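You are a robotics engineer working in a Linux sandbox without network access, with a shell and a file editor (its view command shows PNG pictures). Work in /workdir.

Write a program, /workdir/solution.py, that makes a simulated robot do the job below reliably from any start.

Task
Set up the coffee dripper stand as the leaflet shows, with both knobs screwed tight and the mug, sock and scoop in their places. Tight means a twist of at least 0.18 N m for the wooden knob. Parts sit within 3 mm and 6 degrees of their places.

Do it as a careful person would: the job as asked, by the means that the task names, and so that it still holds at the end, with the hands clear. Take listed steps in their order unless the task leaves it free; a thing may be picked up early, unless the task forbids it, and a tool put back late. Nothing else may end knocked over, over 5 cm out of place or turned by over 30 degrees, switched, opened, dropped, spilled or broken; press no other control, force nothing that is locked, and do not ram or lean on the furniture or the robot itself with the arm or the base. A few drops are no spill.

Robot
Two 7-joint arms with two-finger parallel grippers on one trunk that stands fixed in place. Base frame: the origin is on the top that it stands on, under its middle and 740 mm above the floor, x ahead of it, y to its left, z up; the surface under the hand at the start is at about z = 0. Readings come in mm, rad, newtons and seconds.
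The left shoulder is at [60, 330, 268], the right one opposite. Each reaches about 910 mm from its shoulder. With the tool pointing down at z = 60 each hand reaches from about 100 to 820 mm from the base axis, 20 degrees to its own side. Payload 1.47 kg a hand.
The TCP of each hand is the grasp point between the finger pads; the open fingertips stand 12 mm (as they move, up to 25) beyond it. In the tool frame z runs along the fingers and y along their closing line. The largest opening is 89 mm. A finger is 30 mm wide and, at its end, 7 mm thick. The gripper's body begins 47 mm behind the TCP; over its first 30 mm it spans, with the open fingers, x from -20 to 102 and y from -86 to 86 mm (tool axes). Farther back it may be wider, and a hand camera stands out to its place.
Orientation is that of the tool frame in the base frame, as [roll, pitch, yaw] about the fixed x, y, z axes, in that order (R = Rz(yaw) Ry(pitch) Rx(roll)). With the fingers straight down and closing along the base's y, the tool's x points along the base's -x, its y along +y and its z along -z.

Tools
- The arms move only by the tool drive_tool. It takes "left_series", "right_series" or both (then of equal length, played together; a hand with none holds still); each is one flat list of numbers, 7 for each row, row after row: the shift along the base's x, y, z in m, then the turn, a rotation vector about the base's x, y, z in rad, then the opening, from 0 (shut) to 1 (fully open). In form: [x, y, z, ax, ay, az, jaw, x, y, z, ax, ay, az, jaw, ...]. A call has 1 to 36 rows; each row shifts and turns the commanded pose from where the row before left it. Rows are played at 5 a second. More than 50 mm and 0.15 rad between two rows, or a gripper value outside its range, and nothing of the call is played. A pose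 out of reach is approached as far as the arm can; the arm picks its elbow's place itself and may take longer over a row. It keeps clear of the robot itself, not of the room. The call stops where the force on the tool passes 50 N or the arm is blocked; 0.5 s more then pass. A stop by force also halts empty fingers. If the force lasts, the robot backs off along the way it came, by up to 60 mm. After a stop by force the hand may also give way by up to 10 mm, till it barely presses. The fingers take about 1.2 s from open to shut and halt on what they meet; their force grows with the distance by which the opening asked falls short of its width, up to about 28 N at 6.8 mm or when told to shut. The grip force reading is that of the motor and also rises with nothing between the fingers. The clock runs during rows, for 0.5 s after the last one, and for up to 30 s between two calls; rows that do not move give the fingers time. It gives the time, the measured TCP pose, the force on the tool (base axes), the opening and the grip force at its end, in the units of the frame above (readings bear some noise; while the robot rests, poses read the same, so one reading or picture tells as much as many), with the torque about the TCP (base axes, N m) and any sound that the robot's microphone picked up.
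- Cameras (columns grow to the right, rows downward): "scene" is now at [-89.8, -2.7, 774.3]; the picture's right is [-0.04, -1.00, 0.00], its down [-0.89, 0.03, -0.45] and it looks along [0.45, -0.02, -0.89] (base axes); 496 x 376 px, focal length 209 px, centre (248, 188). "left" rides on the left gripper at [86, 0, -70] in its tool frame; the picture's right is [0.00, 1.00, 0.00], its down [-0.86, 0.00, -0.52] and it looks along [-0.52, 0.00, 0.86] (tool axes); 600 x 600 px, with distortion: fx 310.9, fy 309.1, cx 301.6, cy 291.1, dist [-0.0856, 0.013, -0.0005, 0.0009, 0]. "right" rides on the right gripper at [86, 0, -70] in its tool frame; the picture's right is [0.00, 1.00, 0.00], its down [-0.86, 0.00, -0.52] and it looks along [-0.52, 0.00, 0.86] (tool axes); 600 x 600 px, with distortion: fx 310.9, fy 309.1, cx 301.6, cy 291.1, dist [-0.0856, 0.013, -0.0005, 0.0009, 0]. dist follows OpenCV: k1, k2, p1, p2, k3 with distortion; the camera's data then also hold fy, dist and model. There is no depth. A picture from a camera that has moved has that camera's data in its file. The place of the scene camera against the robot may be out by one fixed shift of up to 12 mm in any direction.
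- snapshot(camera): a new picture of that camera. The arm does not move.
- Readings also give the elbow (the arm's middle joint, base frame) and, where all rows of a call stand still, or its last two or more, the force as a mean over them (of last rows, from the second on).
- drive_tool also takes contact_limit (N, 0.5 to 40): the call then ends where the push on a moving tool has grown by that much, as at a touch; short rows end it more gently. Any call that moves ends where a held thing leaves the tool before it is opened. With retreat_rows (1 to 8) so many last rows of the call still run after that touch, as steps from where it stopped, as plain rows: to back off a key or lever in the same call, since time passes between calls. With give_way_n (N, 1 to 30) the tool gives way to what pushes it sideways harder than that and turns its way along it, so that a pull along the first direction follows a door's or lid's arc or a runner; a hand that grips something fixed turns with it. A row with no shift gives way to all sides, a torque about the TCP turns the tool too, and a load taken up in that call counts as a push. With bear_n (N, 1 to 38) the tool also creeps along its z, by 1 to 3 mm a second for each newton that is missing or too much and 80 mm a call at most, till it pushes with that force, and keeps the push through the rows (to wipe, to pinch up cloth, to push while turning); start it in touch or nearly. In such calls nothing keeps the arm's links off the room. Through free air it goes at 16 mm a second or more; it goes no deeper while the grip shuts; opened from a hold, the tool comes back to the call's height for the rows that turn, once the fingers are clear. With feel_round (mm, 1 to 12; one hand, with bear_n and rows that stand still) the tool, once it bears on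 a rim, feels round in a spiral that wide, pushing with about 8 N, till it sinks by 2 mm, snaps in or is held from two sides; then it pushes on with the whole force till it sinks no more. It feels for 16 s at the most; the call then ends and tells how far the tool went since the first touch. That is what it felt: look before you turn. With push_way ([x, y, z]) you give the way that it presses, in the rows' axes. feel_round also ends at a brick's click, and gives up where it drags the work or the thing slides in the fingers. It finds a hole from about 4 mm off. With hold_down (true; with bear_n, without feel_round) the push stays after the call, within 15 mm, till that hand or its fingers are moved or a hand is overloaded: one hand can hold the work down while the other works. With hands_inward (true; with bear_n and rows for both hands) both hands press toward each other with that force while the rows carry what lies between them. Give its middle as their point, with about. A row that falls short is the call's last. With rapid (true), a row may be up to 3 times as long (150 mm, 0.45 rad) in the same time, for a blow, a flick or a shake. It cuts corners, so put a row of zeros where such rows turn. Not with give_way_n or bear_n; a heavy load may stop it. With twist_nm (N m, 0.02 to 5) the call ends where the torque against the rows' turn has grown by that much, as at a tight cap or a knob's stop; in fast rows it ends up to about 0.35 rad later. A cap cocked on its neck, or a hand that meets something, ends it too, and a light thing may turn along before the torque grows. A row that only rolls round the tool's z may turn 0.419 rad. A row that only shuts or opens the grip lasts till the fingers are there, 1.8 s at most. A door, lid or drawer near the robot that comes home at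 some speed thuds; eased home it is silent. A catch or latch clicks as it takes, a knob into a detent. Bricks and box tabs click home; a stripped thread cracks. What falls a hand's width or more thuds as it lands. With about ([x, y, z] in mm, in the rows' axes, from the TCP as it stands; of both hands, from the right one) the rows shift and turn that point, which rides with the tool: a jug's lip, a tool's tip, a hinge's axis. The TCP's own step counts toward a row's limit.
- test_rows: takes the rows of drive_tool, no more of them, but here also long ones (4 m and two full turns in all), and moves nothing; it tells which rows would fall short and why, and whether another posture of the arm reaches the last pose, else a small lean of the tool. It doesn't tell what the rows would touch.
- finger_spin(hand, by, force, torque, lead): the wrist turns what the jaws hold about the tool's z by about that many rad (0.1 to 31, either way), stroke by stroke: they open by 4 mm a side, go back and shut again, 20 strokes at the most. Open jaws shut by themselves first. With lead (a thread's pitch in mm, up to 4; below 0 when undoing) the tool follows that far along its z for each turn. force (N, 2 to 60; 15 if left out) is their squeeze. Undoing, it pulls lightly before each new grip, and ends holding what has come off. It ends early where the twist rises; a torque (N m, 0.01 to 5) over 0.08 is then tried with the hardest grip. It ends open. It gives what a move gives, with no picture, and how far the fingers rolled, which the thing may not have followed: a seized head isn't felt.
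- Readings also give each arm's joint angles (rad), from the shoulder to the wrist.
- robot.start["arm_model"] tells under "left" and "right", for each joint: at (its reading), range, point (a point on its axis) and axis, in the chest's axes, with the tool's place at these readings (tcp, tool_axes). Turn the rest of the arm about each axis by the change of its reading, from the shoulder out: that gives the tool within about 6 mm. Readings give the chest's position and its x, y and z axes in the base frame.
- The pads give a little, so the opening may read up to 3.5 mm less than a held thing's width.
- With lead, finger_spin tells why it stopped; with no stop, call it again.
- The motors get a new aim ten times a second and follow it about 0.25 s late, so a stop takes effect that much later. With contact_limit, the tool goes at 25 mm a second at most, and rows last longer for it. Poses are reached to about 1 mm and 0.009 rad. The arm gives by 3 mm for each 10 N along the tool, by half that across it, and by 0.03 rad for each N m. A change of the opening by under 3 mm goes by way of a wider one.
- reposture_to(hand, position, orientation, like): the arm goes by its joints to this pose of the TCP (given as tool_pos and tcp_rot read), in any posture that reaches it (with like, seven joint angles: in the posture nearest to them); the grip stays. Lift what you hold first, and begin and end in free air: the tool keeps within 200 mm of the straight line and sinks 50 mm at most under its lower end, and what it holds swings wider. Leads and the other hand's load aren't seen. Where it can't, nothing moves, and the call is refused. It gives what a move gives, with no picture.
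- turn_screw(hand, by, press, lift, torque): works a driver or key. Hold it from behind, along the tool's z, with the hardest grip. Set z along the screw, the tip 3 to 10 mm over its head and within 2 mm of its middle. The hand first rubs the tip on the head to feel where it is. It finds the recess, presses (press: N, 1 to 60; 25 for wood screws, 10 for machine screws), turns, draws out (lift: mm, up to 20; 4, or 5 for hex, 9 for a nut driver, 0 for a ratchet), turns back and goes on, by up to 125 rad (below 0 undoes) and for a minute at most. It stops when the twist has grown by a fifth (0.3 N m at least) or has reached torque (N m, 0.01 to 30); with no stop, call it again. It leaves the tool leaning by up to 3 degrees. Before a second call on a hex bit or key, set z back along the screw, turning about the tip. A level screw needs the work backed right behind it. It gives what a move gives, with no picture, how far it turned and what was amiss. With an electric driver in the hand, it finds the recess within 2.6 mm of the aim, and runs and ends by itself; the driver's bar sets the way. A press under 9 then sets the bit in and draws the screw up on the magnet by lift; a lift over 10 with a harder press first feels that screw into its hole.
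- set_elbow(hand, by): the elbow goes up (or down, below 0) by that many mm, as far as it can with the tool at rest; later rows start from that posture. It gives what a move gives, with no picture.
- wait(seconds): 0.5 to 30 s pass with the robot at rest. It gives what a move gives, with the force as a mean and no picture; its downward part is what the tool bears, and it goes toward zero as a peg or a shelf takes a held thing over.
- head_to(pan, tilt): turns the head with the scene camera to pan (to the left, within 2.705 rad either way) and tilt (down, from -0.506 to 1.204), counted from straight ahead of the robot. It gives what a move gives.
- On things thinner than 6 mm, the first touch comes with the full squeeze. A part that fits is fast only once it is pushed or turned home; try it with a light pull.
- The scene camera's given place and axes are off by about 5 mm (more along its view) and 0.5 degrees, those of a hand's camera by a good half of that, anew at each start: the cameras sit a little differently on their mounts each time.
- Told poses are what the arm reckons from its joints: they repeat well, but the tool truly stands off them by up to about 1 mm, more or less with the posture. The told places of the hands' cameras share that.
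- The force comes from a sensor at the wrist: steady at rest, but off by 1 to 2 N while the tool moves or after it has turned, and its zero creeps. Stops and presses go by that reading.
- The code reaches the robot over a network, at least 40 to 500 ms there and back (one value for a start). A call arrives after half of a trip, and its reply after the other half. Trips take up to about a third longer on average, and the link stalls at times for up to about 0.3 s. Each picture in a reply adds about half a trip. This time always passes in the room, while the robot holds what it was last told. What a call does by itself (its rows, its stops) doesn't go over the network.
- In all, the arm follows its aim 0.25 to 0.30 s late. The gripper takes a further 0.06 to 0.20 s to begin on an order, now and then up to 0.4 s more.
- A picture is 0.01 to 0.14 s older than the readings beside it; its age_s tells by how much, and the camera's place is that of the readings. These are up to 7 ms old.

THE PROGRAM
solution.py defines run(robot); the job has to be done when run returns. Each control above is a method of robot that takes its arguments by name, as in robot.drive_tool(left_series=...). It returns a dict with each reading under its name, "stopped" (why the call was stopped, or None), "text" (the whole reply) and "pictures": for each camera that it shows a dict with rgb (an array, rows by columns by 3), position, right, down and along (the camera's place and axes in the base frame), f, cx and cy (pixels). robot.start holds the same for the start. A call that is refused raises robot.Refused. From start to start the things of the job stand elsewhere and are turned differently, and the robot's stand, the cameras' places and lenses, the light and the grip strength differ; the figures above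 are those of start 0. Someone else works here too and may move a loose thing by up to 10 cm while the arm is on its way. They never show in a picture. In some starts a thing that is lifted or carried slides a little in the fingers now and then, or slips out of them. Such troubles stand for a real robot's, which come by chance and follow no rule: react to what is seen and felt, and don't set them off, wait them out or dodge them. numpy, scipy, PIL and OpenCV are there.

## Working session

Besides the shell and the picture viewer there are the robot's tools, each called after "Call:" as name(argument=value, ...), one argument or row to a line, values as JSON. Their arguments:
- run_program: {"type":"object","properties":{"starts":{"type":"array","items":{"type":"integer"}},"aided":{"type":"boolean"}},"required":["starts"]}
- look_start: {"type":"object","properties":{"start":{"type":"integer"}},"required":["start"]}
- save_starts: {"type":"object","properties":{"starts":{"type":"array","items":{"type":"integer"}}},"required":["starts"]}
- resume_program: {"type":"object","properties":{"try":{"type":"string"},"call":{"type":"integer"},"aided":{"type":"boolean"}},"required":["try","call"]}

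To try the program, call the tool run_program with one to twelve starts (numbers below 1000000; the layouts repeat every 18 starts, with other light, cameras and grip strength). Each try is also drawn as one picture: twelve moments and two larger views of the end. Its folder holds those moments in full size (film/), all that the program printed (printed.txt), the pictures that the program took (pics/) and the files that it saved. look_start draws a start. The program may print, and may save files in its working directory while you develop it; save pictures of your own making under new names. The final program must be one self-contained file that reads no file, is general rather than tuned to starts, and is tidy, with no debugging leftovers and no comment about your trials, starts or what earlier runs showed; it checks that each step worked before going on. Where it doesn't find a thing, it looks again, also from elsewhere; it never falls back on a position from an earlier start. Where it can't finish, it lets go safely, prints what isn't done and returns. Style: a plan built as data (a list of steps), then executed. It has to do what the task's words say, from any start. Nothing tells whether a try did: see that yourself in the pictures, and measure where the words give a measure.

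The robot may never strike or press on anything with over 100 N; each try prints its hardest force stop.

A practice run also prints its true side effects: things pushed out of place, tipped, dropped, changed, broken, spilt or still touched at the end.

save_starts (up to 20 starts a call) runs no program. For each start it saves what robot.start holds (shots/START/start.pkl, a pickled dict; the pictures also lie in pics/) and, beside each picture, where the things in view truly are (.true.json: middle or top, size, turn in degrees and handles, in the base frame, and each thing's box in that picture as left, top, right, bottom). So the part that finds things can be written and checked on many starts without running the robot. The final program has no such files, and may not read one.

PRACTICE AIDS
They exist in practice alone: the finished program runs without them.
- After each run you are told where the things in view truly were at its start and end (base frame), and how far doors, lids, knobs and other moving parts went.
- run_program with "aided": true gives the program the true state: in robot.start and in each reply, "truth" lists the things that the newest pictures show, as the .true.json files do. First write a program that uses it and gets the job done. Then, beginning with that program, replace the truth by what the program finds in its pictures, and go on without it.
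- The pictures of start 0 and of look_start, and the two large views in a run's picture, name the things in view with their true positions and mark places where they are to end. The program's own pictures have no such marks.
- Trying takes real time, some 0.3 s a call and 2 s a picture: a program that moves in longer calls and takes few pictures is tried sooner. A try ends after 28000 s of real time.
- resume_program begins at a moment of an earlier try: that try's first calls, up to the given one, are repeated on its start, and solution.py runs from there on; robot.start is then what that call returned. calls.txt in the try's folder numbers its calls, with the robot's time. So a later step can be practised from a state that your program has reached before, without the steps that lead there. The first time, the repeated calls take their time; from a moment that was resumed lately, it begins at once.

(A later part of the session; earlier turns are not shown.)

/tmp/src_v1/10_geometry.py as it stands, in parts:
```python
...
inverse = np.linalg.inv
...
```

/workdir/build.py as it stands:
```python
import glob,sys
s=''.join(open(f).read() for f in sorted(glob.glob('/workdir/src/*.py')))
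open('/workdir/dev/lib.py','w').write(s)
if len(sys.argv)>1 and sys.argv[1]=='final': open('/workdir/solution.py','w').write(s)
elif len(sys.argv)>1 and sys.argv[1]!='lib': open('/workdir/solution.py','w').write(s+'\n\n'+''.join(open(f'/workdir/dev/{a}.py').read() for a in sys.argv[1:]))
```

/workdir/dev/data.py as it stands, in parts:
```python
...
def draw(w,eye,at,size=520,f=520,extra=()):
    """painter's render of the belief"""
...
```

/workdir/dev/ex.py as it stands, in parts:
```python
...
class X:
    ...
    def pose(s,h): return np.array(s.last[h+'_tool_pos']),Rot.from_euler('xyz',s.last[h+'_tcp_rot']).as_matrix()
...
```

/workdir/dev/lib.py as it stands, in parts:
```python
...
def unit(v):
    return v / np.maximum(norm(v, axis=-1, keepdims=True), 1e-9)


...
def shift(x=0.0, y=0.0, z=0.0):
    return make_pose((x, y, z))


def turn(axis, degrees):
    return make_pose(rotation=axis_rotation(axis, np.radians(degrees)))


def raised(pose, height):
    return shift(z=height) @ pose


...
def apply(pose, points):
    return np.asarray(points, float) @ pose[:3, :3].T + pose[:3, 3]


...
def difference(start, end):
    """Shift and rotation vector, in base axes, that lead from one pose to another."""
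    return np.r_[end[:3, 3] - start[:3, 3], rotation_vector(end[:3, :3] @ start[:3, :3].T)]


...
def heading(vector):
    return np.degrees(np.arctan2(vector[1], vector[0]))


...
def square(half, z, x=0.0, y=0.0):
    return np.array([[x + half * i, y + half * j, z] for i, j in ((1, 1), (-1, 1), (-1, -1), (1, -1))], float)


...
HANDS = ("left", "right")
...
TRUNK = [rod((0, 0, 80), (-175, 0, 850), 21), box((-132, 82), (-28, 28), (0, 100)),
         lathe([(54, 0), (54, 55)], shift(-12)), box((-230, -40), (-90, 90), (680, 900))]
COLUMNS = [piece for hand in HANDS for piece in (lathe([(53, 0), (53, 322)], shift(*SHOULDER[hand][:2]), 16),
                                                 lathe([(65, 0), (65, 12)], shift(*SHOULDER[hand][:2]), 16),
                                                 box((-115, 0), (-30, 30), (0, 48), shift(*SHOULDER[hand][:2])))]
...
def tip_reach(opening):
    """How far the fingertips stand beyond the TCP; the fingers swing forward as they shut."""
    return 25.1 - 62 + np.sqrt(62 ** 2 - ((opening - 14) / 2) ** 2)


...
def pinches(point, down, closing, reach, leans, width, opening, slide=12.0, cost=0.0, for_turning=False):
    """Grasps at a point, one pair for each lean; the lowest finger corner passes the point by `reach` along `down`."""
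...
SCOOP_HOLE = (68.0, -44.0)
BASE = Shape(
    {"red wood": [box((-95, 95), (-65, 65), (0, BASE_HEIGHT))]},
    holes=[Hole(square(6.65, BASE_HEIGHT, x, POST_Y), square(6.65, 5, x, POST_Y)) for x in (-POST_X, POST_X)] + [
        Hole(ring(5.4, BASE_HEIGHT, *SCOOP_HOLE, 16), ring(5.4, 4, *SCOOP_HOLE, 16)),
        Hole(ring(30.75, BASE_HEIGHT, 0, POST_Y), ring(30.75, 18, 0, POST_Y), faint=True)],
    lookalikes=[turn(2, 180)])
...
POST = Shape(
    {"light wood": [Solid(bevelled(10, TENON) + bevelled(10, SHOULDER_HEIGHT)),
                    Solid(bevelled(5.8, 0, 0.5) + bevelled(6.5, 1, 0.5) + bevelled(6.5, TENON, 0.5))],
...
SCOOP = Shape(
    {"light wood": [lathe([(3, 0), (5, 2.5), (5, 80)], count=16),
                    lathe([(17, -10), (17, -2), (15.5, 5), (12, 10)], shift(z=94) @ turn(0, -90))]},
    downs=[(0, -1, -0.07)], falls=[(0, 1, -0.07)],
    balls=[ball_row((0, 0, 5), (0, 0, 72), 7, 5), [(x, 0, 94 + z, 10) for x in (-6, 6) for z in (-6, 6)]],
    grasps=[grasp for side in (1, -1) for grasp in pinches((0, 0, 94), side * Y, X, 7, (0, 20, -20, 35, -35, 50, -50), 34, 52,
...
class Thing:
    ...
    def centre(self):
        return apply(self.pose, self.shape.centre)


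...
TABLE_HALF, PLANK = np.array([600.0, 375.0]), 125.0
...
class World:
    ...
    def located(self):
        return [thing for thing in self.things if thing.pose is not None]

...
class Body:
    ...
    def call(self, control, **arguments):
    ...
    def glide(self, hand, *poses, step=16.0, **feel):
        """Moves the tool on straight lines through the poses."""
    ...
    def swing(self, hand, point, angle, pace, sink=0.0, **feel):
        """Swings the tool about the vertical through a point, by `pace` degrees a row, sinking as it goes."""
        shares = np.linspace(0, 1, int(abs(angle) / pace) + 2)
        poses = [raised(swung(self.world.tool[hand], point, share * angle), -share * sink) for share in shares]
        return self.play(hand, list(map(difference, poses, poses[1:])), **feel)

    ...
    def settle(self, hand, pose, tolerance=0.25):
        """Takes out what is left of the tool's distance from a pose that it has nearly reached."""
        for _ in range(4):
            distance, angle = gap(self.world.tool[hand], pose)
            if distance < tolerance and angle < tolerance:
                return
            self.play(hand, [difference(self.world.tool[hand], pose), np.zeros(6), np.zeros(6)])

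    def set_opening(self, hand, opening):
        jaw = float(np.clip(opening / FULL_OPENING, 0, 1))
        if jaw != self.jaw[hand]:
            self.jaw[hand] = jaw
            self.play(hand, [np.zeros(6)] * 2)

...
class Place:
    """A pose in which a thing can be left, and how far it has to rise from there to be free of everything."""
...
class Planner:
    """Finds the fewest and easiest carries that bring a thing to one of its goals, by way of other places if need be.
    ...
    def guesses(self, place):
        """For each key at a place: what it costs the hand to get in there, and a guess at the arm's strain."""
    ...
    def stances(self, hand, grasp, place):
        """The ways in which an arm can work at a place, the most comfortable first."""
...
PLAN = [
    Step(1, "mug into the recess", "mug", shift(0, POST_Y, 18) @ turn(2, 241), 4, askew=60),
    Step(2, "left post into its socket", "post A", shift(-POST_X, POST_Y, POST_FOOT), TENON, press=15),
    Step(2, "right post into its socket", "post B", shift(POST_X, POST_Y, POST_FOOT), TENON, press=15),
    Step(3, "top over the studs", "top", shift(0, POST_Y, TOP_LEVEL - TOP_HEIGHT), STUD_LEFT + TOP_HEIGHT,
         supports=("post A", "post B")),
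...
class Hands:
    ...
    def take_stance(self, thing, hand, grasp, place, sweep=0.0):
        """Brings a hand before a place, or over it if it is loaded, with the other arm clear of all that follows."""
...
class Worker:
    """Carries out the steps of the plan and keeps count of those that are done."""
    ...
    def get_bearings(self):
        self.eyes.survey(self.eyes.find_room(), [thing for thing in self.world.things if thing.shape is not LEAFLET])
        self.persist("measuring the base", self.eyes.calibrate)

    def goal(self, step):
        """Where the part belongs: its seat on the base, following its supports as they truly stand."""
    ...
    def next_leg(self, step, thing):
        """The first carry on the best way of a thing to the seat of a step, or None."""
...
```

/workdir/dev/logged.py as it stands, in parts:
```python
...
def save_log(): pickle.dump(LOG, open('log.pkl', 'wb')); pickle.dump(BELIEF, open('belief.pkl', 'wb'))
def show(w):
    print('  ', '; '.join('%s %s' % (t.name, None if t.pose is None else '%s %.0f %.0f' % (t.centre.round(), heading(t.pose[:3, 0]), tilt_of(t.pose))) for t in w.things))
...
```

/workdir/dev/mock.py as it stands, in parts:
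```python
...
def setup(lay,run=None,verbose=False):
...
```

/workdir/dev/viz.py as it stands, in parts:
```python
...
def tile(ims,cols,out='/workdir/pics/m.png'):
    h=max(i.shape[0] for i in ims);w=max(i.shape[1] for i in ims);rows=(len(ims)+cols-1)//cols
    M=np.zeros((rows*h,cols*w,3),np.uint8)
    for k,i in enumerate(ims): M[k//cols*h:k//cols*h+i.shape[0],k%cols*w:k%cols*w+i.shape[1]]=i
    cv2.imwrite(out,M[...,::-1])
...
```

```bash
cd /workdir/dev; export OMP_NUM_THREADS=1 OPENBLAS_NUM_THREADS=1
cat > diag.py <<'EOF'
from mock import *
def at_step(lay,k):
    w,m,body,eyes,wk=setup(lay)
    for st in PLAN[:k]: w[st.part].seat=st.seat; w[st.part].pose=w['base'].pose@st.seat
    return w,m,body,eyes,wk
def row(P,pl):
    g=sum(P.guesses(pl)); s=''
    for i,(h,gr) in enumerate(P.keys):
        if i==len(P.grasps): s+=' | '
        if not np.isfinite(g[i]): s+='.'
        else: x=next(P.stances(h,gr,pl),None); s+='x' if x is None else str(min(9,int(x.strain)))
    return s
def diag(lay,k):
    w,m,body,eyes,wk=at_step(lay,k); st=PLAN[k]; t=w[st.part]; P=Planner(w,t); print('--',lay,t.name,t.centre.round(),'base',w['base'].centre.round(),heading(w['base'].pose[:3,0]).round(),'grasps',len(P.grasps),'of',len(t.shape.grasps))
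    if t.shape is SCOOP: P.grasps=[g for g in P.grasps if not g.for_turning]; P.keys=list(itertools.product(HANDS,P.grasps))
    for name,pl in [("src",Place(t.pose))]+[("g%d"%a,Place(wk.goal(st)@turn(2,a))) for a in (range(0,360,30) if t.shape is SCOOP else [0])]:
        print(name.ljust(5),row(P,pl),pl.lift)
    c=w['base'].centre; return [draw(w,c+(0,0,1000),c,500,500)]
if __name__=='__main__':
    ims=[]
    for a in sys.argv[1:]: ims+=diag(*map(int,a.split(',')))
    tile(ims,3)
EOF
(DBG=6 timeout 200 python3 -X faulthandler -c "
import faulthandler,sys; faulthandler.dump_traceback_later(190); sys.argv=['m','0']; exec(open('mock.py').read())" > /tmp/m1.txt 2>&1 &); python3 diag.py 5,7 0,0; sleep 150; cat /tmp/m1.txt
```

```text
-- 5 scoop [725. 314.   9.] base [189. 184.  11.] 144.0 grasps 136 of 136
src   ..............1100x201xx1..x | ............................ 25.0
g0    ............................ | ............................ 45.0
g30   ............................ | ............................ 45.0
g60   ............................ | ............................ 45.0
g90   ............................ | ............................ 45.0
g120  ............................ | ............................ 45.0
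g150  ............................ | ............................ 45.0
g180  ............................ | ............................ 45.0
g210  ............................ | ............................ 45.0
g240  ............................ | ............................ 45.0
g270  ............................ | ............................ 45.0
g300  ............................ | ............................ 45.0
g330  ............................ | ............................ 45.0
-- 0 mug [ 204. -267.   33.] base [194. 159.  11.] 143.0 grasps 70 of 70
src   107200..00111000...0000022...10000......0000..xx...............0..00.. | 223321221122222111.211114401.x1111..00..1111..00...............0..10.. 25.0
g0    11001100x2110011004111112200xx22111100.x11111101.0...0..00............ | 0000000000000000000000000000xx00000000.x000000xx.0...0..00............ 25.0
('there is no free way for the arm',) <module> > carry_out > persist > <lambda> > advance > carry > fit_in > measure_load > look_round > look > travel
('there is no free way for the arm',) <module> > carry_out > persist > <lambda> > advance > carry > <lambda> > pick > approach > take_stance > reach > travel
('there is no free way for the arm',) <module> > carry_out > persist > <lambda> > advance > carry > <lambda> > pick > approach > take_stance > reach > travel
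```

View /workdir/pics/m.png

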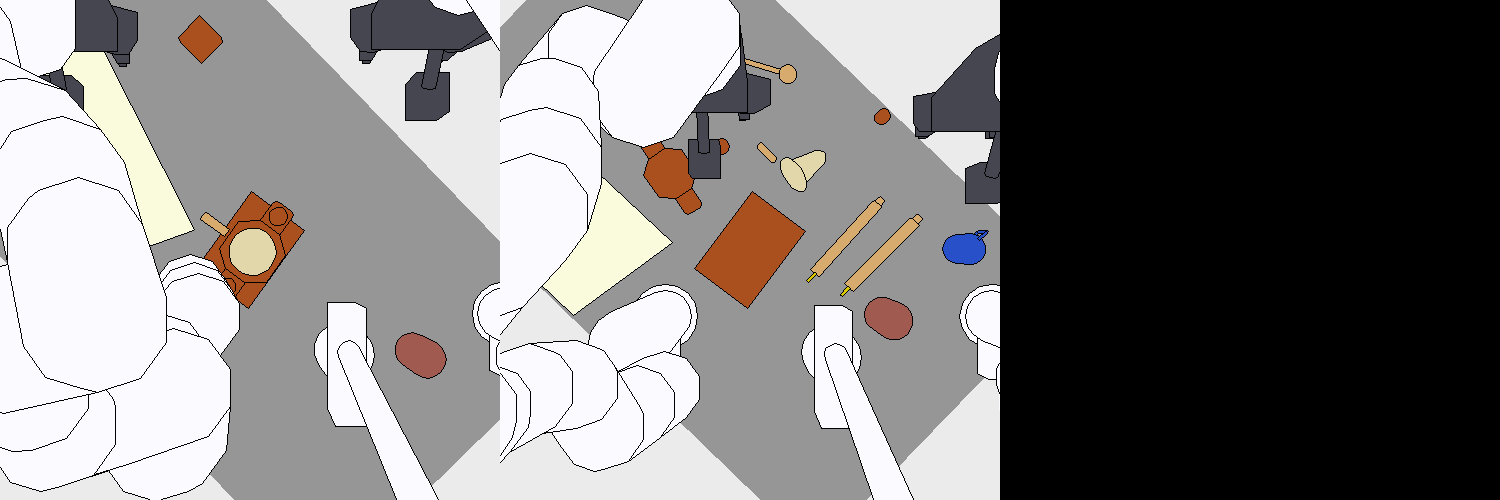

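```bash
cd /workdir/dev; export OMP_NUM_THREADS=1 OPENBLAS_NUM_THREADS=1
cat > feas.py <<'EOF'
from diag import *
ims=[]
for lay in map(int,sys.argv[1:]):
    out=[]
    for k,st in enumerate(PLAN):
        w,m,body,eyes,wk=at_step(lay,k) if k==0 else (w,m,body,eyes,wk)
        if k==0: c=np.array([300,100,0.]); im=draw(w,c+(0,0,2600),c,380,900); 
        if w[st.part].pose is None: out.append(st.part+':-'); continue
        t=time.time()
        leg=wk.next_leg(st,w[st.part]); r='NONE' if leg is None else '%s%s(%.0f)'%(leg.hand[0],'' if leg.end.final else '+',leg.cost)
        if leg and st.askew and leg.end.final: r+='@%.0f'%heading((inverse(wk.goal(st))@leg.end.pose)[:3,0])
        out.append('%s:%s%s'%(st.part,r,' %.0fs'%(time.time()-t) if time.time()-t>5 else ''))
        w[st.part].seat=st.seat; w[st.part].pose=w['base'].pose@st.seat
    print(lay,w['base'].centre[:2].round(),'%.0f'%heading(w['base'].pose[:3,0]),'  '.join(out),flush=True)
EOF
(python3 feas.py 0 1 2 3 4 5 6 7 8 > /tmp/f1.txt 2>&1 &); python3 feas.py 9 10 11 12 13 14 15 16 17 > /tmp/f2.txt 2>&1; while pgrep -f feas.py >/dev/null; do sleep 2; done; cat /tmp/f1.txt /tmp/f2.txt
```

```text
0 [194. 159.] 143 mug:l(6)@0  post A:l(5)  post B:l(8)  top:l(5)  knob A:r(5)  knob B:r(4)  sock:l(6)@0  scoop:l(10)@150
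1 [221. 163.] -123 mug:r(4)@-0  post A:l(4)  post B:NONE  top:l(5)  knob A:l(5)  knob B:r(4)  sock:l(5)@-0  scoop:l(11)@-150 6s
2 [260. 119.] -124 mug:l(4)@0  post A:l(4)  post B:l(9)  top:l(4)  knob A:l(5)  knob B:l(4)  sock:l(5)@0  scoop:r(11)@-180 7s
3 [431.  90.] 42 mug:l(4)@-0  post A:l(5)  post B:r(5)  top:l(4)  knob A:l(5)  knob B:l(5)  sock:r+(10)  scoop:r(10)@150
4 [347. 152.] -126 mug:r(3)@0  post A:l(5)  post B:l(4)  top:l(4)  knob A:l(4)  knob B:l(4)  sock:l(4)@0  scoop:l(11)@-150 7s
5 [189. 184.] 144 mug:r(4)@0  post A:l(6)  post B:NONE  top:r(4)  knob A:l(4)  knob B:l(5)  sock:l(5)@-0  scoop:NONE 7s
6 [334.  93.] 41 mug:l(4)@-0  post A:l(5)  post B:l(4)  top:l(4)  knob A:r(5)  knob B:l(4)  sock:l(6)@-0  scoop:l(11)@-120 6s
7 [216. 179.] 150 mug:r(3)@-0  post A:l(4)  post B:NONE  top:l(5)  knob A:l(5)  knob B:l(5)  sock:l(4)@-0  scoop:NONE 7s
8 [268.  51.] 117 mug:l(4)@-0  post A:l(4)  post B:l(4)  top:l(4)  knob A:l(4)  knob B:l(4)  sock:l(4)@-0  scoop:l(10)@-150
9 [376.  59.] -160 mug:l(4)@-0  post A:r(5)  post B:NONE  top:l(4)  knob A:l(4)  knob B:l(5)  sock:l(4)@-0  scoop:NONE 6s
10 [384. -11.] -14 mug:l(4)@-0  post A:l(5)  post B:l(5)  top:l(4)  knob A:l(5)  knob B:l(5)  sock:r(5)@0  scoop:l(10)@150
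11 [462.  27.] 56 mug:l(3)@0  post A:l(5)  post B:l(4)  top:l(4)  knob A:l(5)  knob B:l(5)  sock:r(5)@-0  scoop:l(11)@-105 5s
12 [176. 154.] 57 mug:r(4)@-0  post A:l(5)  post B:l(5)  top:l(5)  knob A:r(4)  knob B:l(5)  sock:l(4)@-0  scoop:l(10)@-135
13 [351.  65.] -46 mug:l(4)@-0  post A:r(5)  post B:l(4)  top:l(4)  knob A:l(4)  knob B:l(5)  sock:l(4)@0  scoop:r(10)@-120
14 [186. 206.] 119 mug:r(4)@0  post A:l(5)  post B:l(4)  top:r(5)  knob A:r(5)  knob B:r(4)  sock:l(4)@0  scoop:l(11)@150
15 [140. 102.] 95 mug:r(4)@0  post A:l(4)  post B:l(4)  top:r(5)  knob A:r(4)  knob B:l(6)  sock:l(5)@-0  scoop:r(11)@150 6s
16 [250. 139.] -11 mug:l(5)@0  post A:r(5)  post B:l(6)  top:l(4)  knob A:r(4)  knob B:l(4)  sock:l(4)@-0  scoop:l(10)@-165
17 [341. 126.] 171 mug:r(4)@0  post A:r(5)  post B:l(4)  top:l(4)  knob A:l(4)  knob B:r(4)  sock:l(7)@0  scoop:l(10)@150
```

```bash
cd /workdir/dev; export OMP_NUM_THREADS=1 OPENBLAS_NUM_THREADS=1
cat > plan_view.py <<'EOF'
from mock import *
def flat(w,size=330,span=1300,c=(250,150)):
    k=size/span; im=np.full((size,size,3),235,np.uint8)
    pr=lambda P:np.c_[size/2-(P[:,1]-c[1])*k,size/2-(P[:,0]-c[0])*k].astype(np.int32)
    cv2.fillPoly(im,[pr(apply(w.table,square(1,0)*np.r_[TABLE_HALF,0]))],(170,170,170))
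    col={'red wood':(170,80,30),'light wood':(235,200,130),'brass':(220,200,0),'clay':(160,90,80),'cloth':(255,255,210),'blue':(40,80,200),'paper':(250,250,220)}
    for s in COLUMNS+TRUNK[1:3]: cv2.fillPoly(im,[cv2.convexHull(pr(s.corners))],(60,60,70))
    for t in w.located():
        for s,cc in zip(t.shape.solids,t.shape.colours): cv2.fillPoly(im,[cv2.convexHull(pr(apply(t.pose,s.corners)))],col[cc])
    cv2.circle(im,tuple(pr(apply(w['base'].pose,[(*SCOOP_HOLE,0)]))[0]),3,(0,255,0),-1)
    return im
if __name__=='__main__':
    ims=[]
    for lay in range(18):
        w=setup(lay)[0]; im=flat(w); cv2.putText(im,str(lay),(5,20),0,.7,(255,0,0),2); ims.append(im)
    tile(ims,6)
EOF
python3 plan_view.py
```

```text
(no output)
```

View /workdir/pics/m.png

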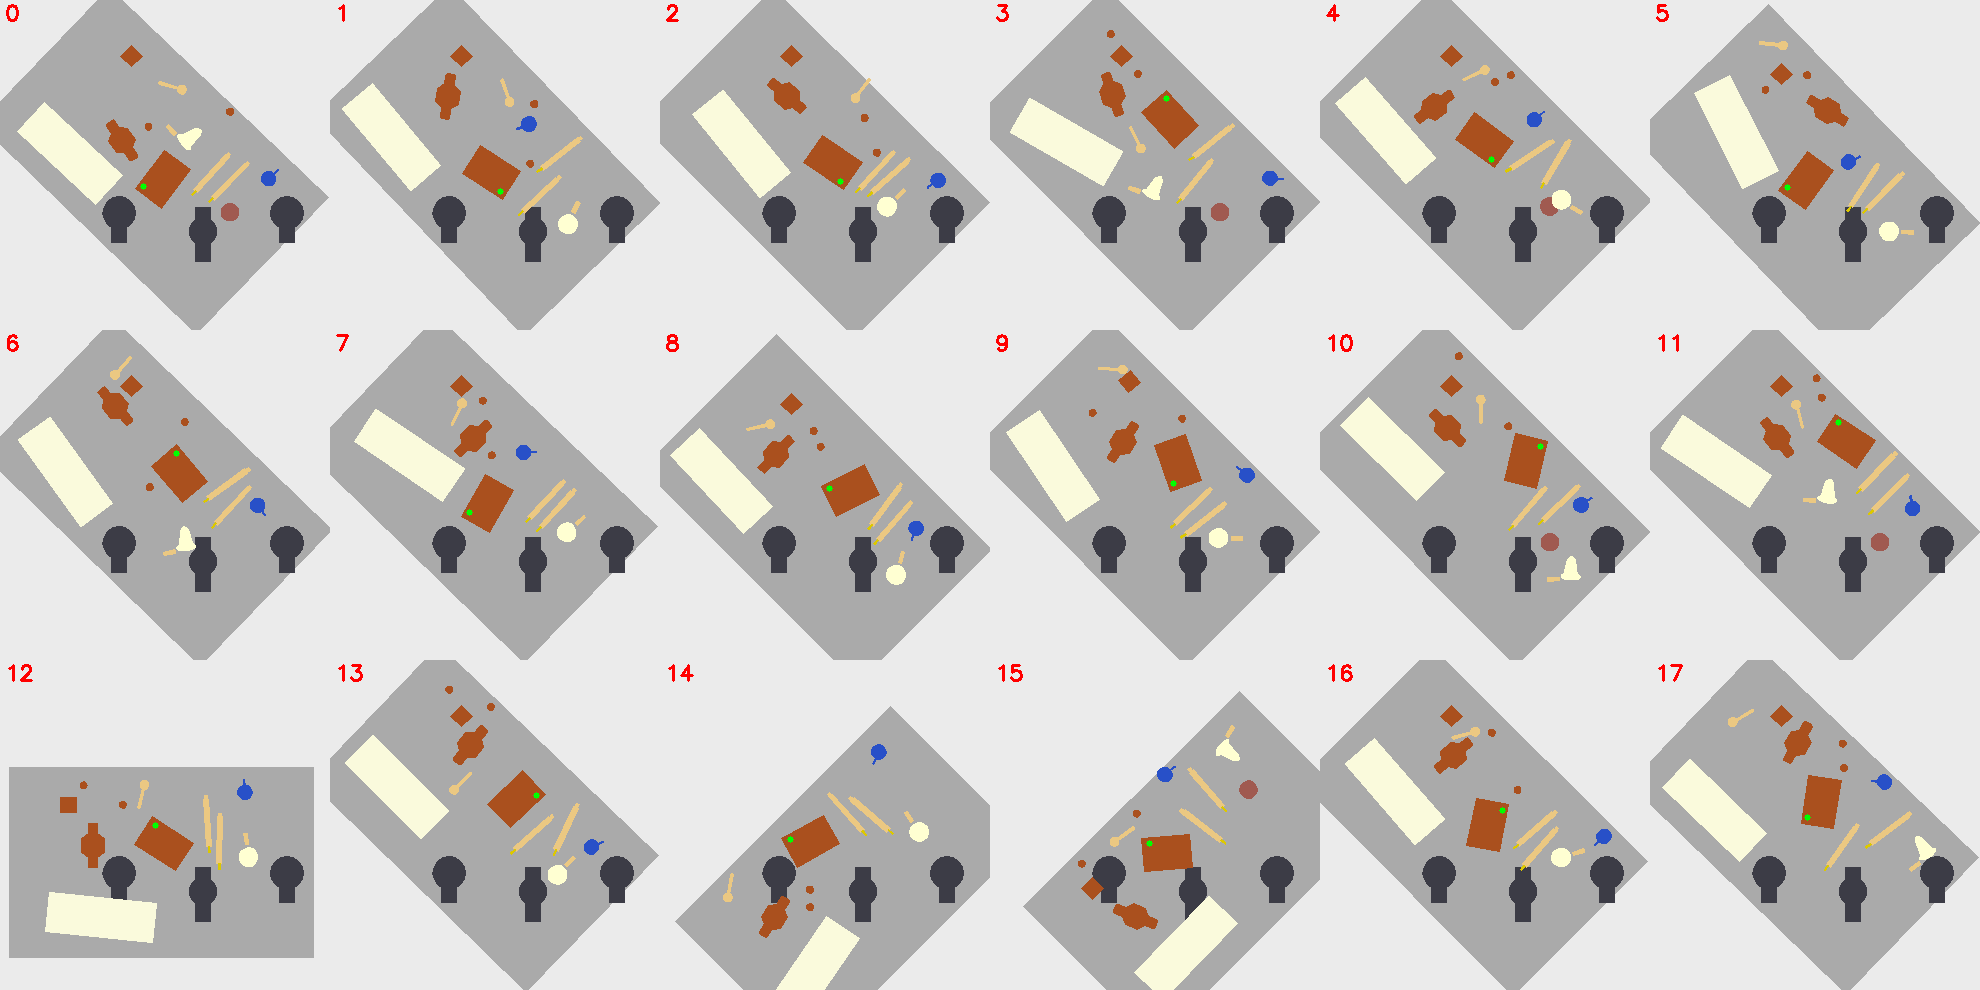

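```bash
cd /workdir/dev; export OMP_NUM_THREADS=1 OPENBLAS_NUM_THREADS=1
python3 diag.py 9,7 | cut -c1-80
cat > t.py <<'EOF'
from diag import *
G=[g for a in (10,17,24,32,40,50,60,70) for g in pinches((0,0,94),(0,np.sin(np.radians(a)),-np.cos(np.radians(a))),X,7,(0,),34,46)]
G+=[g for a in (-50,-35,-20,0,20,35,50) for r in (0,) for g in pinches((0,0,94),(np.sin(np.radians(a)),0,-np.cos(np.radians(a))),Y,7,(0,),20,32)]
SCOOP.grasps=G
for lay in range(18):
    w,m,body,eyes,wk=at_step(lay,7); P=Planner(w,w['scoop']); print(lay,len(P.grasps),row(P,Place(wk.goal(PLAN[7]),lift=25)),flush=True)
EOF
python3 t.py
```

```text
-- 9 scoop [746. 316.   9.] base [376.  59.  11.] -160.0 grasps 136 of 136
src   ............................ | ............................ 45.0
g0    x...xx..xx...2.............. | x...xx..00...0.............. 45.0
g30   x...xx..xx...x.............. | x...xx..xx...0.............. 45.0
g60   x...13..12...3.............. | 2...21..11...1.............. 45.0
g90   ............................ | ............................ 45.0
g120  ............................ | ............................ 45.0
g150  ...............221.......... | ............................ 45.0
g180  ...............xxx..xx..2... | ...............xxx..00..0... 45.0
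g210  ...............xxx..xx..x... | ...............xxx..xx..0... 45.0
g240  ...............x31..21..3... | ...............212..11..1... 45.0
g270  ............................ | ............................ 45.0
g300  ............................ | ............................ 45.0
g330  2...12...................... | ............................ 45.0
0 30 .......4.21321................ | .......x......................
1 30 .......3.4xxxxxx3............. | .......1.1312223x.............
2 30 .......3.xxxxxxx1............. | .......1.00003122.............
3 30 .......2.xxx....11............ | .......2.0000000..............
4 30 .......3.x......22............ | .......1.xxx....12............
5 30 .............................. | ..............................
6 30 .......2.010xxxx11............ | .......2.0000000..............
7 30 .............................. | ..............................
8 30 .......1.0000000xx............ | .......1.0xxxx..xx............
9 30 .......2.13xxxxx11............ | .......1.00010xx22............
10 30 .......2.0xxxx................ | .......2.110010111............
11 30 .......x........11............ | .......2.0xx..................
12 30 .......2.010000012............ | .......1.0000000..............
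13 30 .......1.0000000xx............ | .......2.122xxxx11............
14 30 .......2.0101010.............. | ..............................
15 30 .......1.0100010.............. | .......1.0000000..............
16 30 .......2.000000011............ | .......2.000000011............
17 30 .......3.11111xx.............. | .......x........22............
```

```bash
cd /workdir; cat > dev/r_base.py <<'EOF'
def run(robot):
    wk = Worker(robot); w, body, eyes, hs = wk.world, wk.body, wk.eyes, wk.hands
    def rd(tag, hand):
        r = body.readings
        t = body.call('snapshot', camera=hand).get('truth') or []
        print(tag, np.array(r[hand + '_tool_pos']), 'yaw %.1f' % np.degrees(r[hand + '_tcp_rot'][2]), 'F', r[hand + '_force'], 'T', r[hand + '_torque'], 'o', r[hand + '_opening'], *['%s %s %.0f %.0f' % (x['name'][-4:], np.int_(x['centre']), x['yaw'], x['tilt']) for x in t if 'base' in x['name']])
    try:
        wk.get_bearings(); show(w); base = w['base']
        BASE.grasps = [g for g in pinches((0, 48.4, 22), -Z, Y, 3.4, (0,), 33.2, 50) + pinches((0, -43.4, 22), -Z, Y, 3.4, (0,), 43.2, 60)]
        P = Planner(w, base); P.grasps = BASE.grasps; pl = Place(base.pose, lift=25)
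        opts = [(s.strain, h, i) for h in HANDS for i, g in enumerate(BASE.grasps) for s in itertools.islice(P.stances(h, g, pl), 1)]
        print(opts); _, hand, i = min(opts); g = BASE.grasps[i]
        hs.take_stance(base, hand, g, pl); body.set_opening(hand, g.opening)
        tool = base.pose @ g.pose
        body.glide(hand, raised(tool, 12)); body.settle(hand, raised(tool, 12)); rd('above', hand)
        print(body.glide(hand, raised(tool, -4), step=4, contact_limit=3)); print(difference(tool, w.tool[hand])); rd('touch', hand)
        body.glide(hand, raised(w.tool[hand], tip_reach(g.width) - tip_reach(g.opening) + 0.4)); body.set_opening(hand, 0); rd('shut', hand)
        away = unit(np.r_[base.centre[:2] - w['leaflet'].centre[:2], 0])
        body.glide(hand, shift(*away * 25) @ w.tool[hand], step=6); c = base.centre + away * 25; rd('shifted', hand)
        for k in range(3):
            body.swing(hand, c, -25, 4); rd('turned', hand)
        body.glide(hand, shift(60, 0, 0) @ w.tool[hand], step=6); rd('shifted', hand)
        body.set_opening(hand, g.opening); body.glide(hand, raised(w.tool[hand], 60)); rd('end', hand)
    except Exception:
        traceback.print_exc()
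    save_log()
EOF
python3 build.py logged r_base
```

```text
(no output)
```

Call:
run_program(
  starts=[5,7],
  aided=true,
)

```text
start 5: the program ran to its end; ended at 130 s after 49 calls; force stops 0; side effects: none; picture: runs/015_start5/film.png
truly, at the start (base frame, mm): dripper base middle [189.0, 184.0, 11.0], turned 144.0 degrees; dripper post middle [161.0, -39.0, 10.0], turned 57.0 degrees; dripper post middle [140.0, -119.0, 10.0], turned 45.0 degrees; dripper top middle [464.0, 101.0, 7.0], turned 57.0 degrees; enamel mug middle [267.0, 8.0, 33.0], turned -65.0 degrees; cotton coffee sock middle [-13.0, -171.0, 60.0], turned -2.0 degrees; coffee scoop middle [725.0, 314.0, 9.0], turned -7.0 degrees; wooden knob middle [546.0, 345.0, 13.0], turned 98.0 degrees; wooden knob middle [604.0, 180.0, 13.0], turned 81.0 degrees; leaflet middle [373.0, 477.0, 133.0], turned 27.0 degrees; scoop block middle [608.0, 283.0, 13.0], turned 45.0 degrees
truly, at the end (base frame, mm): dripper base middle [189.0, 184.0, 11.0], turned 144.0 degrees; dripper post middle [161.0, -39.0, 10.0], turned 57.0 degrees; dripper post middle [140.0, -119.0, 10.0], turned 45.0 degrees; dripper top middle [464.0, 101.0, 7.0], turned 57.0 degrees; enamel mug middle [267.0, 8.0, 33.0], turned -65.0 degrees; cotton coffee sock middle [-13.0, -171.0, 60.0], turned -2.0 degrees; wooden knob middle [546.0, 345.0, 13.0], turned 98.0 degrees; scoop block middle [608.0, 283.0, 13.0], turned 45.0 degrees; leaflet middle [373.0, 477.0, 133.0], turned 27.0 degrees; clay beaker middle [-12.0, -142.0, 46.0], turned 6.0 degrees
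   leaflet [404. 474. 132.] 28 0; base [188. 185.  11.] 144 0; top [465. 101.   7.] -123 0; post A [ 141. -119.   10.] -17 90; post B [160. -40.  10.] -67 90; mug [266.   8.  33.] -67 0; beaker [ -10. -142.   46.] -0 0; sock [ -11. -170.   59.] -1 2; block [610. 283.  13.] -135 0; scoop [728. 314.   8.] -7 87; knob A [547. 345.  12.] -0 0; knob B [605. 180.  12.] 0 0
[(np.float64(1.6732377503080031), 'left', 0), (np.float64(1.6532973153197577), 'left', 1), (np.float64(1.5662440732040188), 'left', 2), (np.float64(1.633247763421883), 'left', 3), (np.float64(0.47275200521627303), 'right', 0), (np.float64(0.43458330792980193), 'right', 1), (np.float64(0.430799465637436), 'right', 2), (np.float64(0.48453252720662177), 'right', 3)]
Traceback (most recent call last):
  File "solution.py", line 2412, in run
    hs.take_stance(base, hand, g, pl); body.set_opening(hand, g.opening)
    ~~~~~~~~~~~~~~^^^^^^^^^^^^^^^^^^^
  File "solution.py", line 2009, in take_stance
    place.lift = planner.free_lift(place.pose) if thing.seat is None else LIFTS[0]
                 ~~~~~~~~~~~~~~~~~^^^^^^^^^^^^
  File "solution.py", line 1832, in free_lift
    room = self.mover("left", 0).room(np.array([apply(raised(pose, lift), balls[:, :3]) for lift in LIFTS]), balls[:, 3])
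  File "solution.py", line 738, in room
    return left.reshape(len(points), -1).min(1)
           ~~~~~~~~~~~~~~~~~~~~~~~~~~~~~~~~~^^^
ValueError: zero-size array to reduction operation minimum which has no identity

start 7: the program ran to its end; ended at 124 s after 37 calls; force stops 0; side effects: none; picture: runs/015_start7/film.png
truly, at the start (base frame, mm): dripper base middle [216.0, 179.0, 11.0], turned 150.0 degrees; dripper post middle [225.0, -48.0, 10.0], turned 47.0 degrees; dripper post middle [189.0, -91.0, 10.0], turned 48.0 degrees; dripper top middle [473.0, 236.0, 7.0], turned -46.0 degrees; enamel mug middle [418.0, 26.0, 33.0], turned -89.0 degrees; cotton coffee sock middle [122.0, -154.0, 60.0], turned 41.0 degrees; coffee scoop middle [576.0, 296.0, 9.0], turned 65.0 degrees; wooden knob middle [406.0, 163.0, 13.0], turned -165.0 degrees; wooden knob middle [622.0, 198.0, 13.0], turned -31.0 degrees; leaflet middle [391.0, 498.0, 133.0], turned 56.0 degrees; scoop block middle [679.0, 283.0, 13.0], turned 45.0 degrees
truly, at the end (base frame, mm): dripper base middle [216.0, 179.0, 11.0], turned 150.0 degrees; dripper post middle [225.0, -48.0, 10.0], turned 47.0 degrees; dripper post middle [189.0, -91.0, 10.0], turned 48.0 degrees; dripper top middle [473.0, 236.0, 7.0], turned -46.0 degrees; enamel mug middle [418.0, 26.0, 33.0], turned -89.0 degrees; cotton coffee sock middle [122.0, -154.0, 60.0], turned 41.0 degrees; coffee scoop middle [576.0, 296.0, 9.0], turned 65.0 degrees; wooden knob middle [406.0, 163.0, 13.0], turned -165.0 degrees; clay beaker middle [102.0, -132.0, 46.0], turned 49.0 degrees; scoop block middle [679.0, 283.0, 13.0], turned 45.0 degrees; leaflet middle [391.0, 498.0, 133.0], turned 56.0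 degrees
   leaflet [408. 486. 132.] 55 0; base [216. 180.  11.] 150 0; top [475. 237.   7.] -46 0; post A [225. -49.  10.] -9 90; post B [189. -92.  10.] 39 90; mug [420.  25.  33.] -85 0; beaker [ 100. -132.   46.] 0 0; sock [ 120. -153.   61.] 41 2; block [679. 282.  13.] -45 0; scoop [577. 296.   7.] 65 87; knob A [407. 163.  12.] 0 0; knob B [621. 199.  12.] 0 0
[(np.float64(1.4525854424228775), 'left', 0), (np.float64(1.4919234379725164), 'left', 1), (np.float64(1.7129586869983766), 'left', 2), (np.float64(0.48322162185931367), 'right', 0), (np.float64(0.4443467401040504), 'right', 1), (np.float64(0.5031858007328769), 'right', 2), (np.float64(0.4634806659004429), 'right', 3)]
Traceback (most recent call last):
  File "solution.py", line 2412, in run
    hs.take_stance(base, hand, g, pl); body.set_opening(hand, g.opening)
    ~~~~~~~~~~~~~~^^^^^^^^^^^^^^^^^^^
  File "solution.py", line 2009, in take_stance
    place.lift = planner.free_lift(place.pose) if thing.seat is None else LIFTS[0]
                 ~~~~~~~~~~~~~~~~~^^^^^^^^^^^^
  File "solution.py", line 1832, in free_lift
    room = self.mover("left", 0).room(np.array([apply(raised(pose, lift), balls[:, :3]) for lift in LIFTS]), balls[:, 3])
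  File "solution.py", line 738, in room
    return left.reshape(len(points), -1).min(1)
           ~~~~~~~~~~~~~~~~~~~~~~~~~~~~~~~~~^^^
ValueError: zero-size array to reduction operation minimum which has no identity
```

```bash
cd /workdir; sed -i 's/        P = Planner(w, base); P.grasps/        BASE.balls = np.array([(0, 0, 11, 11.0)]); P = Planner(w, base); P.grasps/' dev/r_base.py; python3 build.py logged r_base; wc -l src/*
```

```text
   223 src/10_geometry.py
   173 src/20_arm.py
   216 src/30_parts.py
   250 src/40_world.py
   180 src/50_body.py
   132 src/60_views.py
   160 src/62_search.py
   182 src/64_fit.py
   250 src/66_eyes.py
   170 src/70_planner.py
   425 src/80_work.py
  2361 total
```

Call:
run_program(
  starts=[5,7],
  aided=true,
)

```text
start 5: the program ran to its end; ended at 174 s after 79 calls; force stops 0; side effects: none; picture: runs/016_start5/film.png
truly, at the start (base frame, mm): dripper base middle [189.0, 184.0, 11.0], turned 144.0 degrees; dripper post middle [161.0, -39.0, 10.0], turned 57.0 degrees; dripper post middle [140.0, -119.0, 10.0], turned 45.0 degrees; dripper top middle [464.0, 101.0, 7.0], turned 57.0 degrees; enamel mug middle [267.0, 8.0, 33.0], turned -65.0 degrees; cotton coffee sock middle [-13.0, -171.0, 60.0], turned -2.0 degrees; coffee scoop middle [725.0, 314.0, 9.0], turned -7.0 degrees; wooden knob middle [546.0, 345.0, 13.0], turned 98.0 degrees; wooden knob middle [604.0, 180.0, 13.0], turned 81.0 degrees; leaflet middle [373.0, 477.0, 133.0], turned 27.0 degrees; scoop block middle [608.0, 283.0, 13.0], turned 45.0 degrees
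truly, at the end (base frame, mm): dripper base middle [233.0, 163.0, 11.0], turned 70.0 degrees; dripper post middle [161.0, -39.0, 10.0], turned 57.0 degrees; dripper post middle [140.0, -119.0, 10.0], turned 45.0 degrees; dripper top middle [464.0, 101.0, 7.0], turned 57.0 degrees; enamel mug middle [267.0, 8.0, 33.0], turned -65.0 degrees; cotton coffee sock middle [-13.0, -171.0, 60.0], turned -2.0 degrees; coffee scoop middle [725.0, 314.0, 9.0], turned -7.0 degrees; wooden knob middle [546.0, 345.0, 13.0], turned 98.0 degrees; wooden knob middle [604.0, 180.0, 13.0], turned 81.0 degrees; leaflet middle [373.0, 477.0, 133.0], turned 27.0 degrees; scoop block middle [608.0, 283.0, 13.0], turned 45.0 degrees; clay beaker middle [-12.0, -142.0, 46.0], turned 6.0 degrees
   leaflet [377. 463. 132.] 25 0; base [188. 185.  11.] 144 0; top [465. 101.   7.] -123 0; post A [ 141. -119.   10.] -5 90; post B [160. -40.  10.] -77 90; mug [266.   7.  33.] -67 0; beaker [ -10. -141.   46.] 0 0; sock [ -11. -170.   59.] -1 2; block [610. 283.  13.] -45 0; scoop [728. 314.   8.] -7 87; knob A [547. 345.  12.] -0 0; knob B [605. 180.  12.] -0 0
[(np.float64(1.6742142167006409), 'left', 0), (np.float64(1.654247713458811), 'left', 1), (np.float64(1.5665687293892456), 'left', 2), (np.float64(1.636509318993232), 'left', 3), (np.float64(0.47273917807897314), 'right', 0), (np.float64(0.434522132935344), 'right', 1), (np.float64(0.42998692074312206), 'right', 2), (np.float64(0.48776591807671144), 'right', 3)]
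above [213.7 220.9  53.3] yaw -35.9 F [-0.2, -0.8, 0.1] T [0.07, 0.04, -0.05] o 59.9 base [189 184  11] 144 0
False
[-0.18 -0.22 -2.47 -0.   -0.    0.  ]
touch [213.4 220.   39.1] yaw -35.9 F [0.6, 0.6, 2.5] T [-0.03, 0.13, -0.01] o 59.9 base [189 184  11] 144 0
shut [214.1 220.2  42.2] yaw -35.8 F [0.8, -0.2, 3.1] T [-0.32, 0.33, 0.04] o 41.1 base [188 184  11] 144 0
shifted [200.1 200.1  42.1] yaw -35.8 F [1.2, 2.5, 3.0] T [-0.37, 0.3, 0.03] o 41.1 base [174 164  11] 144 0
turned [210.9 185.1  42.3] yaw -60.2 F [-1.5, 1.9, 1.9] T [0.14, -0.14, 0.11] o 41.1 base [173 163  11] 120 0
turned [219.4 166.7  42.1] yaw -85.4 F [2.0, -0.3, 3.5] T [0.22, 0.06, 0.27] o 41.1 base [175 163  11] 95 0
turned [214.  148.7  42. ] yaw -110.2 F [0.0, 1.9, 2.4] T [0.4, 0.29, 0.26] o 41.1 base [172 164  11] 70 0
shifted [274.6 147.6  41.9] yaw -110.6 F [-1.6, -0.6, 3.9] T [0.32, 0.36, 0.21] o 41.1 base [233 163  11] 70 0
end [274.5 147.4 100.9] yaw -110.6 F [0.2, 0.4, -0.2] T [-0.05, 0.0, 0.02] o 59.6 base [233 163  11] 70 0

start 7: the program ran to its end; ended at 152 s after 68 calls; force stops 0; side effects: none; picture: runs/016_start7/film.png
truly, at the start (base frame, mm): dripper base middle [216.0, 179.0, 11.0], turned 150.0 degrees; dripper post middle [225.0, -48.0, 10.0], turned 47.0 degrees; dripper post middle [189.0, -91.0, 10.0], turned 48.0 degrees; dripper top middle [473.0, 236.0, 7.0], turned -46.0 degrees; enamel mug middle [418.0, 26.0, 33.0], turned -89.0 degrees; cotton coffee sock middle [122.0, -154.0, 60.0], turned 41.0 degrees; coffee scoop middle [576.0, 296.0, 9.0], turned 65.0 degrees; wooden knob middle [406.0, 163.0, 13.0], turned -165.0 degrees; wooden knob middle [622.0, 198.0, 13.0], turned -31.0 degrees; leaflet middle [391.0, 498.0, 133.0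], turned 56.0 degrees; scoop block middle [679.0, 283.0, 13.0], turned 45.0 degrees
truly, at the end (base frame, mm): dripper base middle [265.0, 157.0, 11.0], turned 74.0 degrees; dripper post middle [225.0, -48.0, 10.0], turned 47.0 degrees; dripper post middle [189.0, -91.0, 10.0], turned 48.0 degrees; dripper top middle [473.0, 236.0, 7.0], turned -46.0 degrees; enamel mug middle [418.0, 26.0, 33.0], turned -89.0 degrees; cotton coffee sock middle [122.0, -154.0, 60.0], turned 41.0 degrees; coffee scoop middle [576.0, 296.0, 9.0], turned 65.0 degrees; wooden knob middle [406.0, 163.0, 13.0], turned -165.0 degrees; wooden knob middle [622.0, 198.0, 13.0], turned -31.0 degrees; clay beaker middle [102.0, -132.0, 46.0], turned 49.0 degrees; leaflet middle [391.0, 498.0, 133.0], turned 56.0 degrees
   leaflet [408. 491. 132.] 56 0; base [216. 180.  11.] 150 0; top [475. 236.   7.] -46 0; post A [225. -48.  10.] -21 90; post B [188. -92.  10.] -112 90; mug [419.  25.  33.] -88 0; beaker [ 100. -132.   46.] 0 0; sock [ 120. -154.   61.] 41 0; block [679. 282.  13.] -45 0; scoop [577. 296.   8.] 65 87; knob A [407. 163.  12.] -0 0; knob B [621. 199.  12.] 0 0
[(np.float64(1.4762810989136532), 'left', 0), (np.float64(1.5005457474640116), 'left', 1), (np.float64(1.7241065385332692), 'left', 2), (np.float64(2.6758504915354306), 'left', 3), (np.float64(0.3589396299122722), 'right', 0), (np.float64(0.381514715182696), 'right', 1), (np.float64(0.41261986068941103), 'right', 2), (np.float64(0.4369156924426274), 'right', 3)]
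above [191.  137.9  55.6] yaw -30.3 F [-0.3, 0.2, -0.1] T [-0.02, -0.03, -0.01] o 50.0 base [216 179  11] 150 0
True
[ 0.61  0.24 -2.63  0.    0.   -0.  ]
touch [191.9 138.1  40.6] yaw -30.6 F [0.2, -0.1, 0.5] T [0.0, 0.03, 0.01] o 50.0 base [216 179  11] 150 0
shut [190.9 137.6  42.6] yaw -30.5 F [-1.9, -2.2, 2.1] T [-0.01, -0.01, 0.06] o 31.3 base [216 180  11] 149 0
shifted [178.9 117.   43.1] yaw -30.6 F [1.4, 2.1, 0.0] T [-0.04, 0.22, -0.08] o 31.3 base [204 159  11] 149 0
turned [163.2 130.6  42.6] yaw -55.4 F [-0.3, -0.3, 0.1] T [0.05, -0.12, 0.07] o 31.3 base [204 159  11] 125 0
turned [155.8 149.6  42.6] yaw -80.5 F [0.8, 0.8, 0.4] T [0.19, 0.08, 0.13] o 31.3 base [205 158  11] 100 0
turned [156.7 171.   42.7] yaw -105.2 F [0.1, -0.3, 0.8] T [0.02, -0.03, 0.26] o 31.3 base [204 158  11] 75 0
shifted [218.3 170.5  42.6] yaw -105.8 F [1.5, 0.5, 0.2] T [-0.17, 0.02, -0.01] o 31.3 base [266 157  11] 74 0
end [216.9 170.1 102.8] yaw -105.8 F [0.4, -0.1, -0.2] T [0.0, 0.05, 0.0] o 50.0 base [265 157  11] 74 0
```

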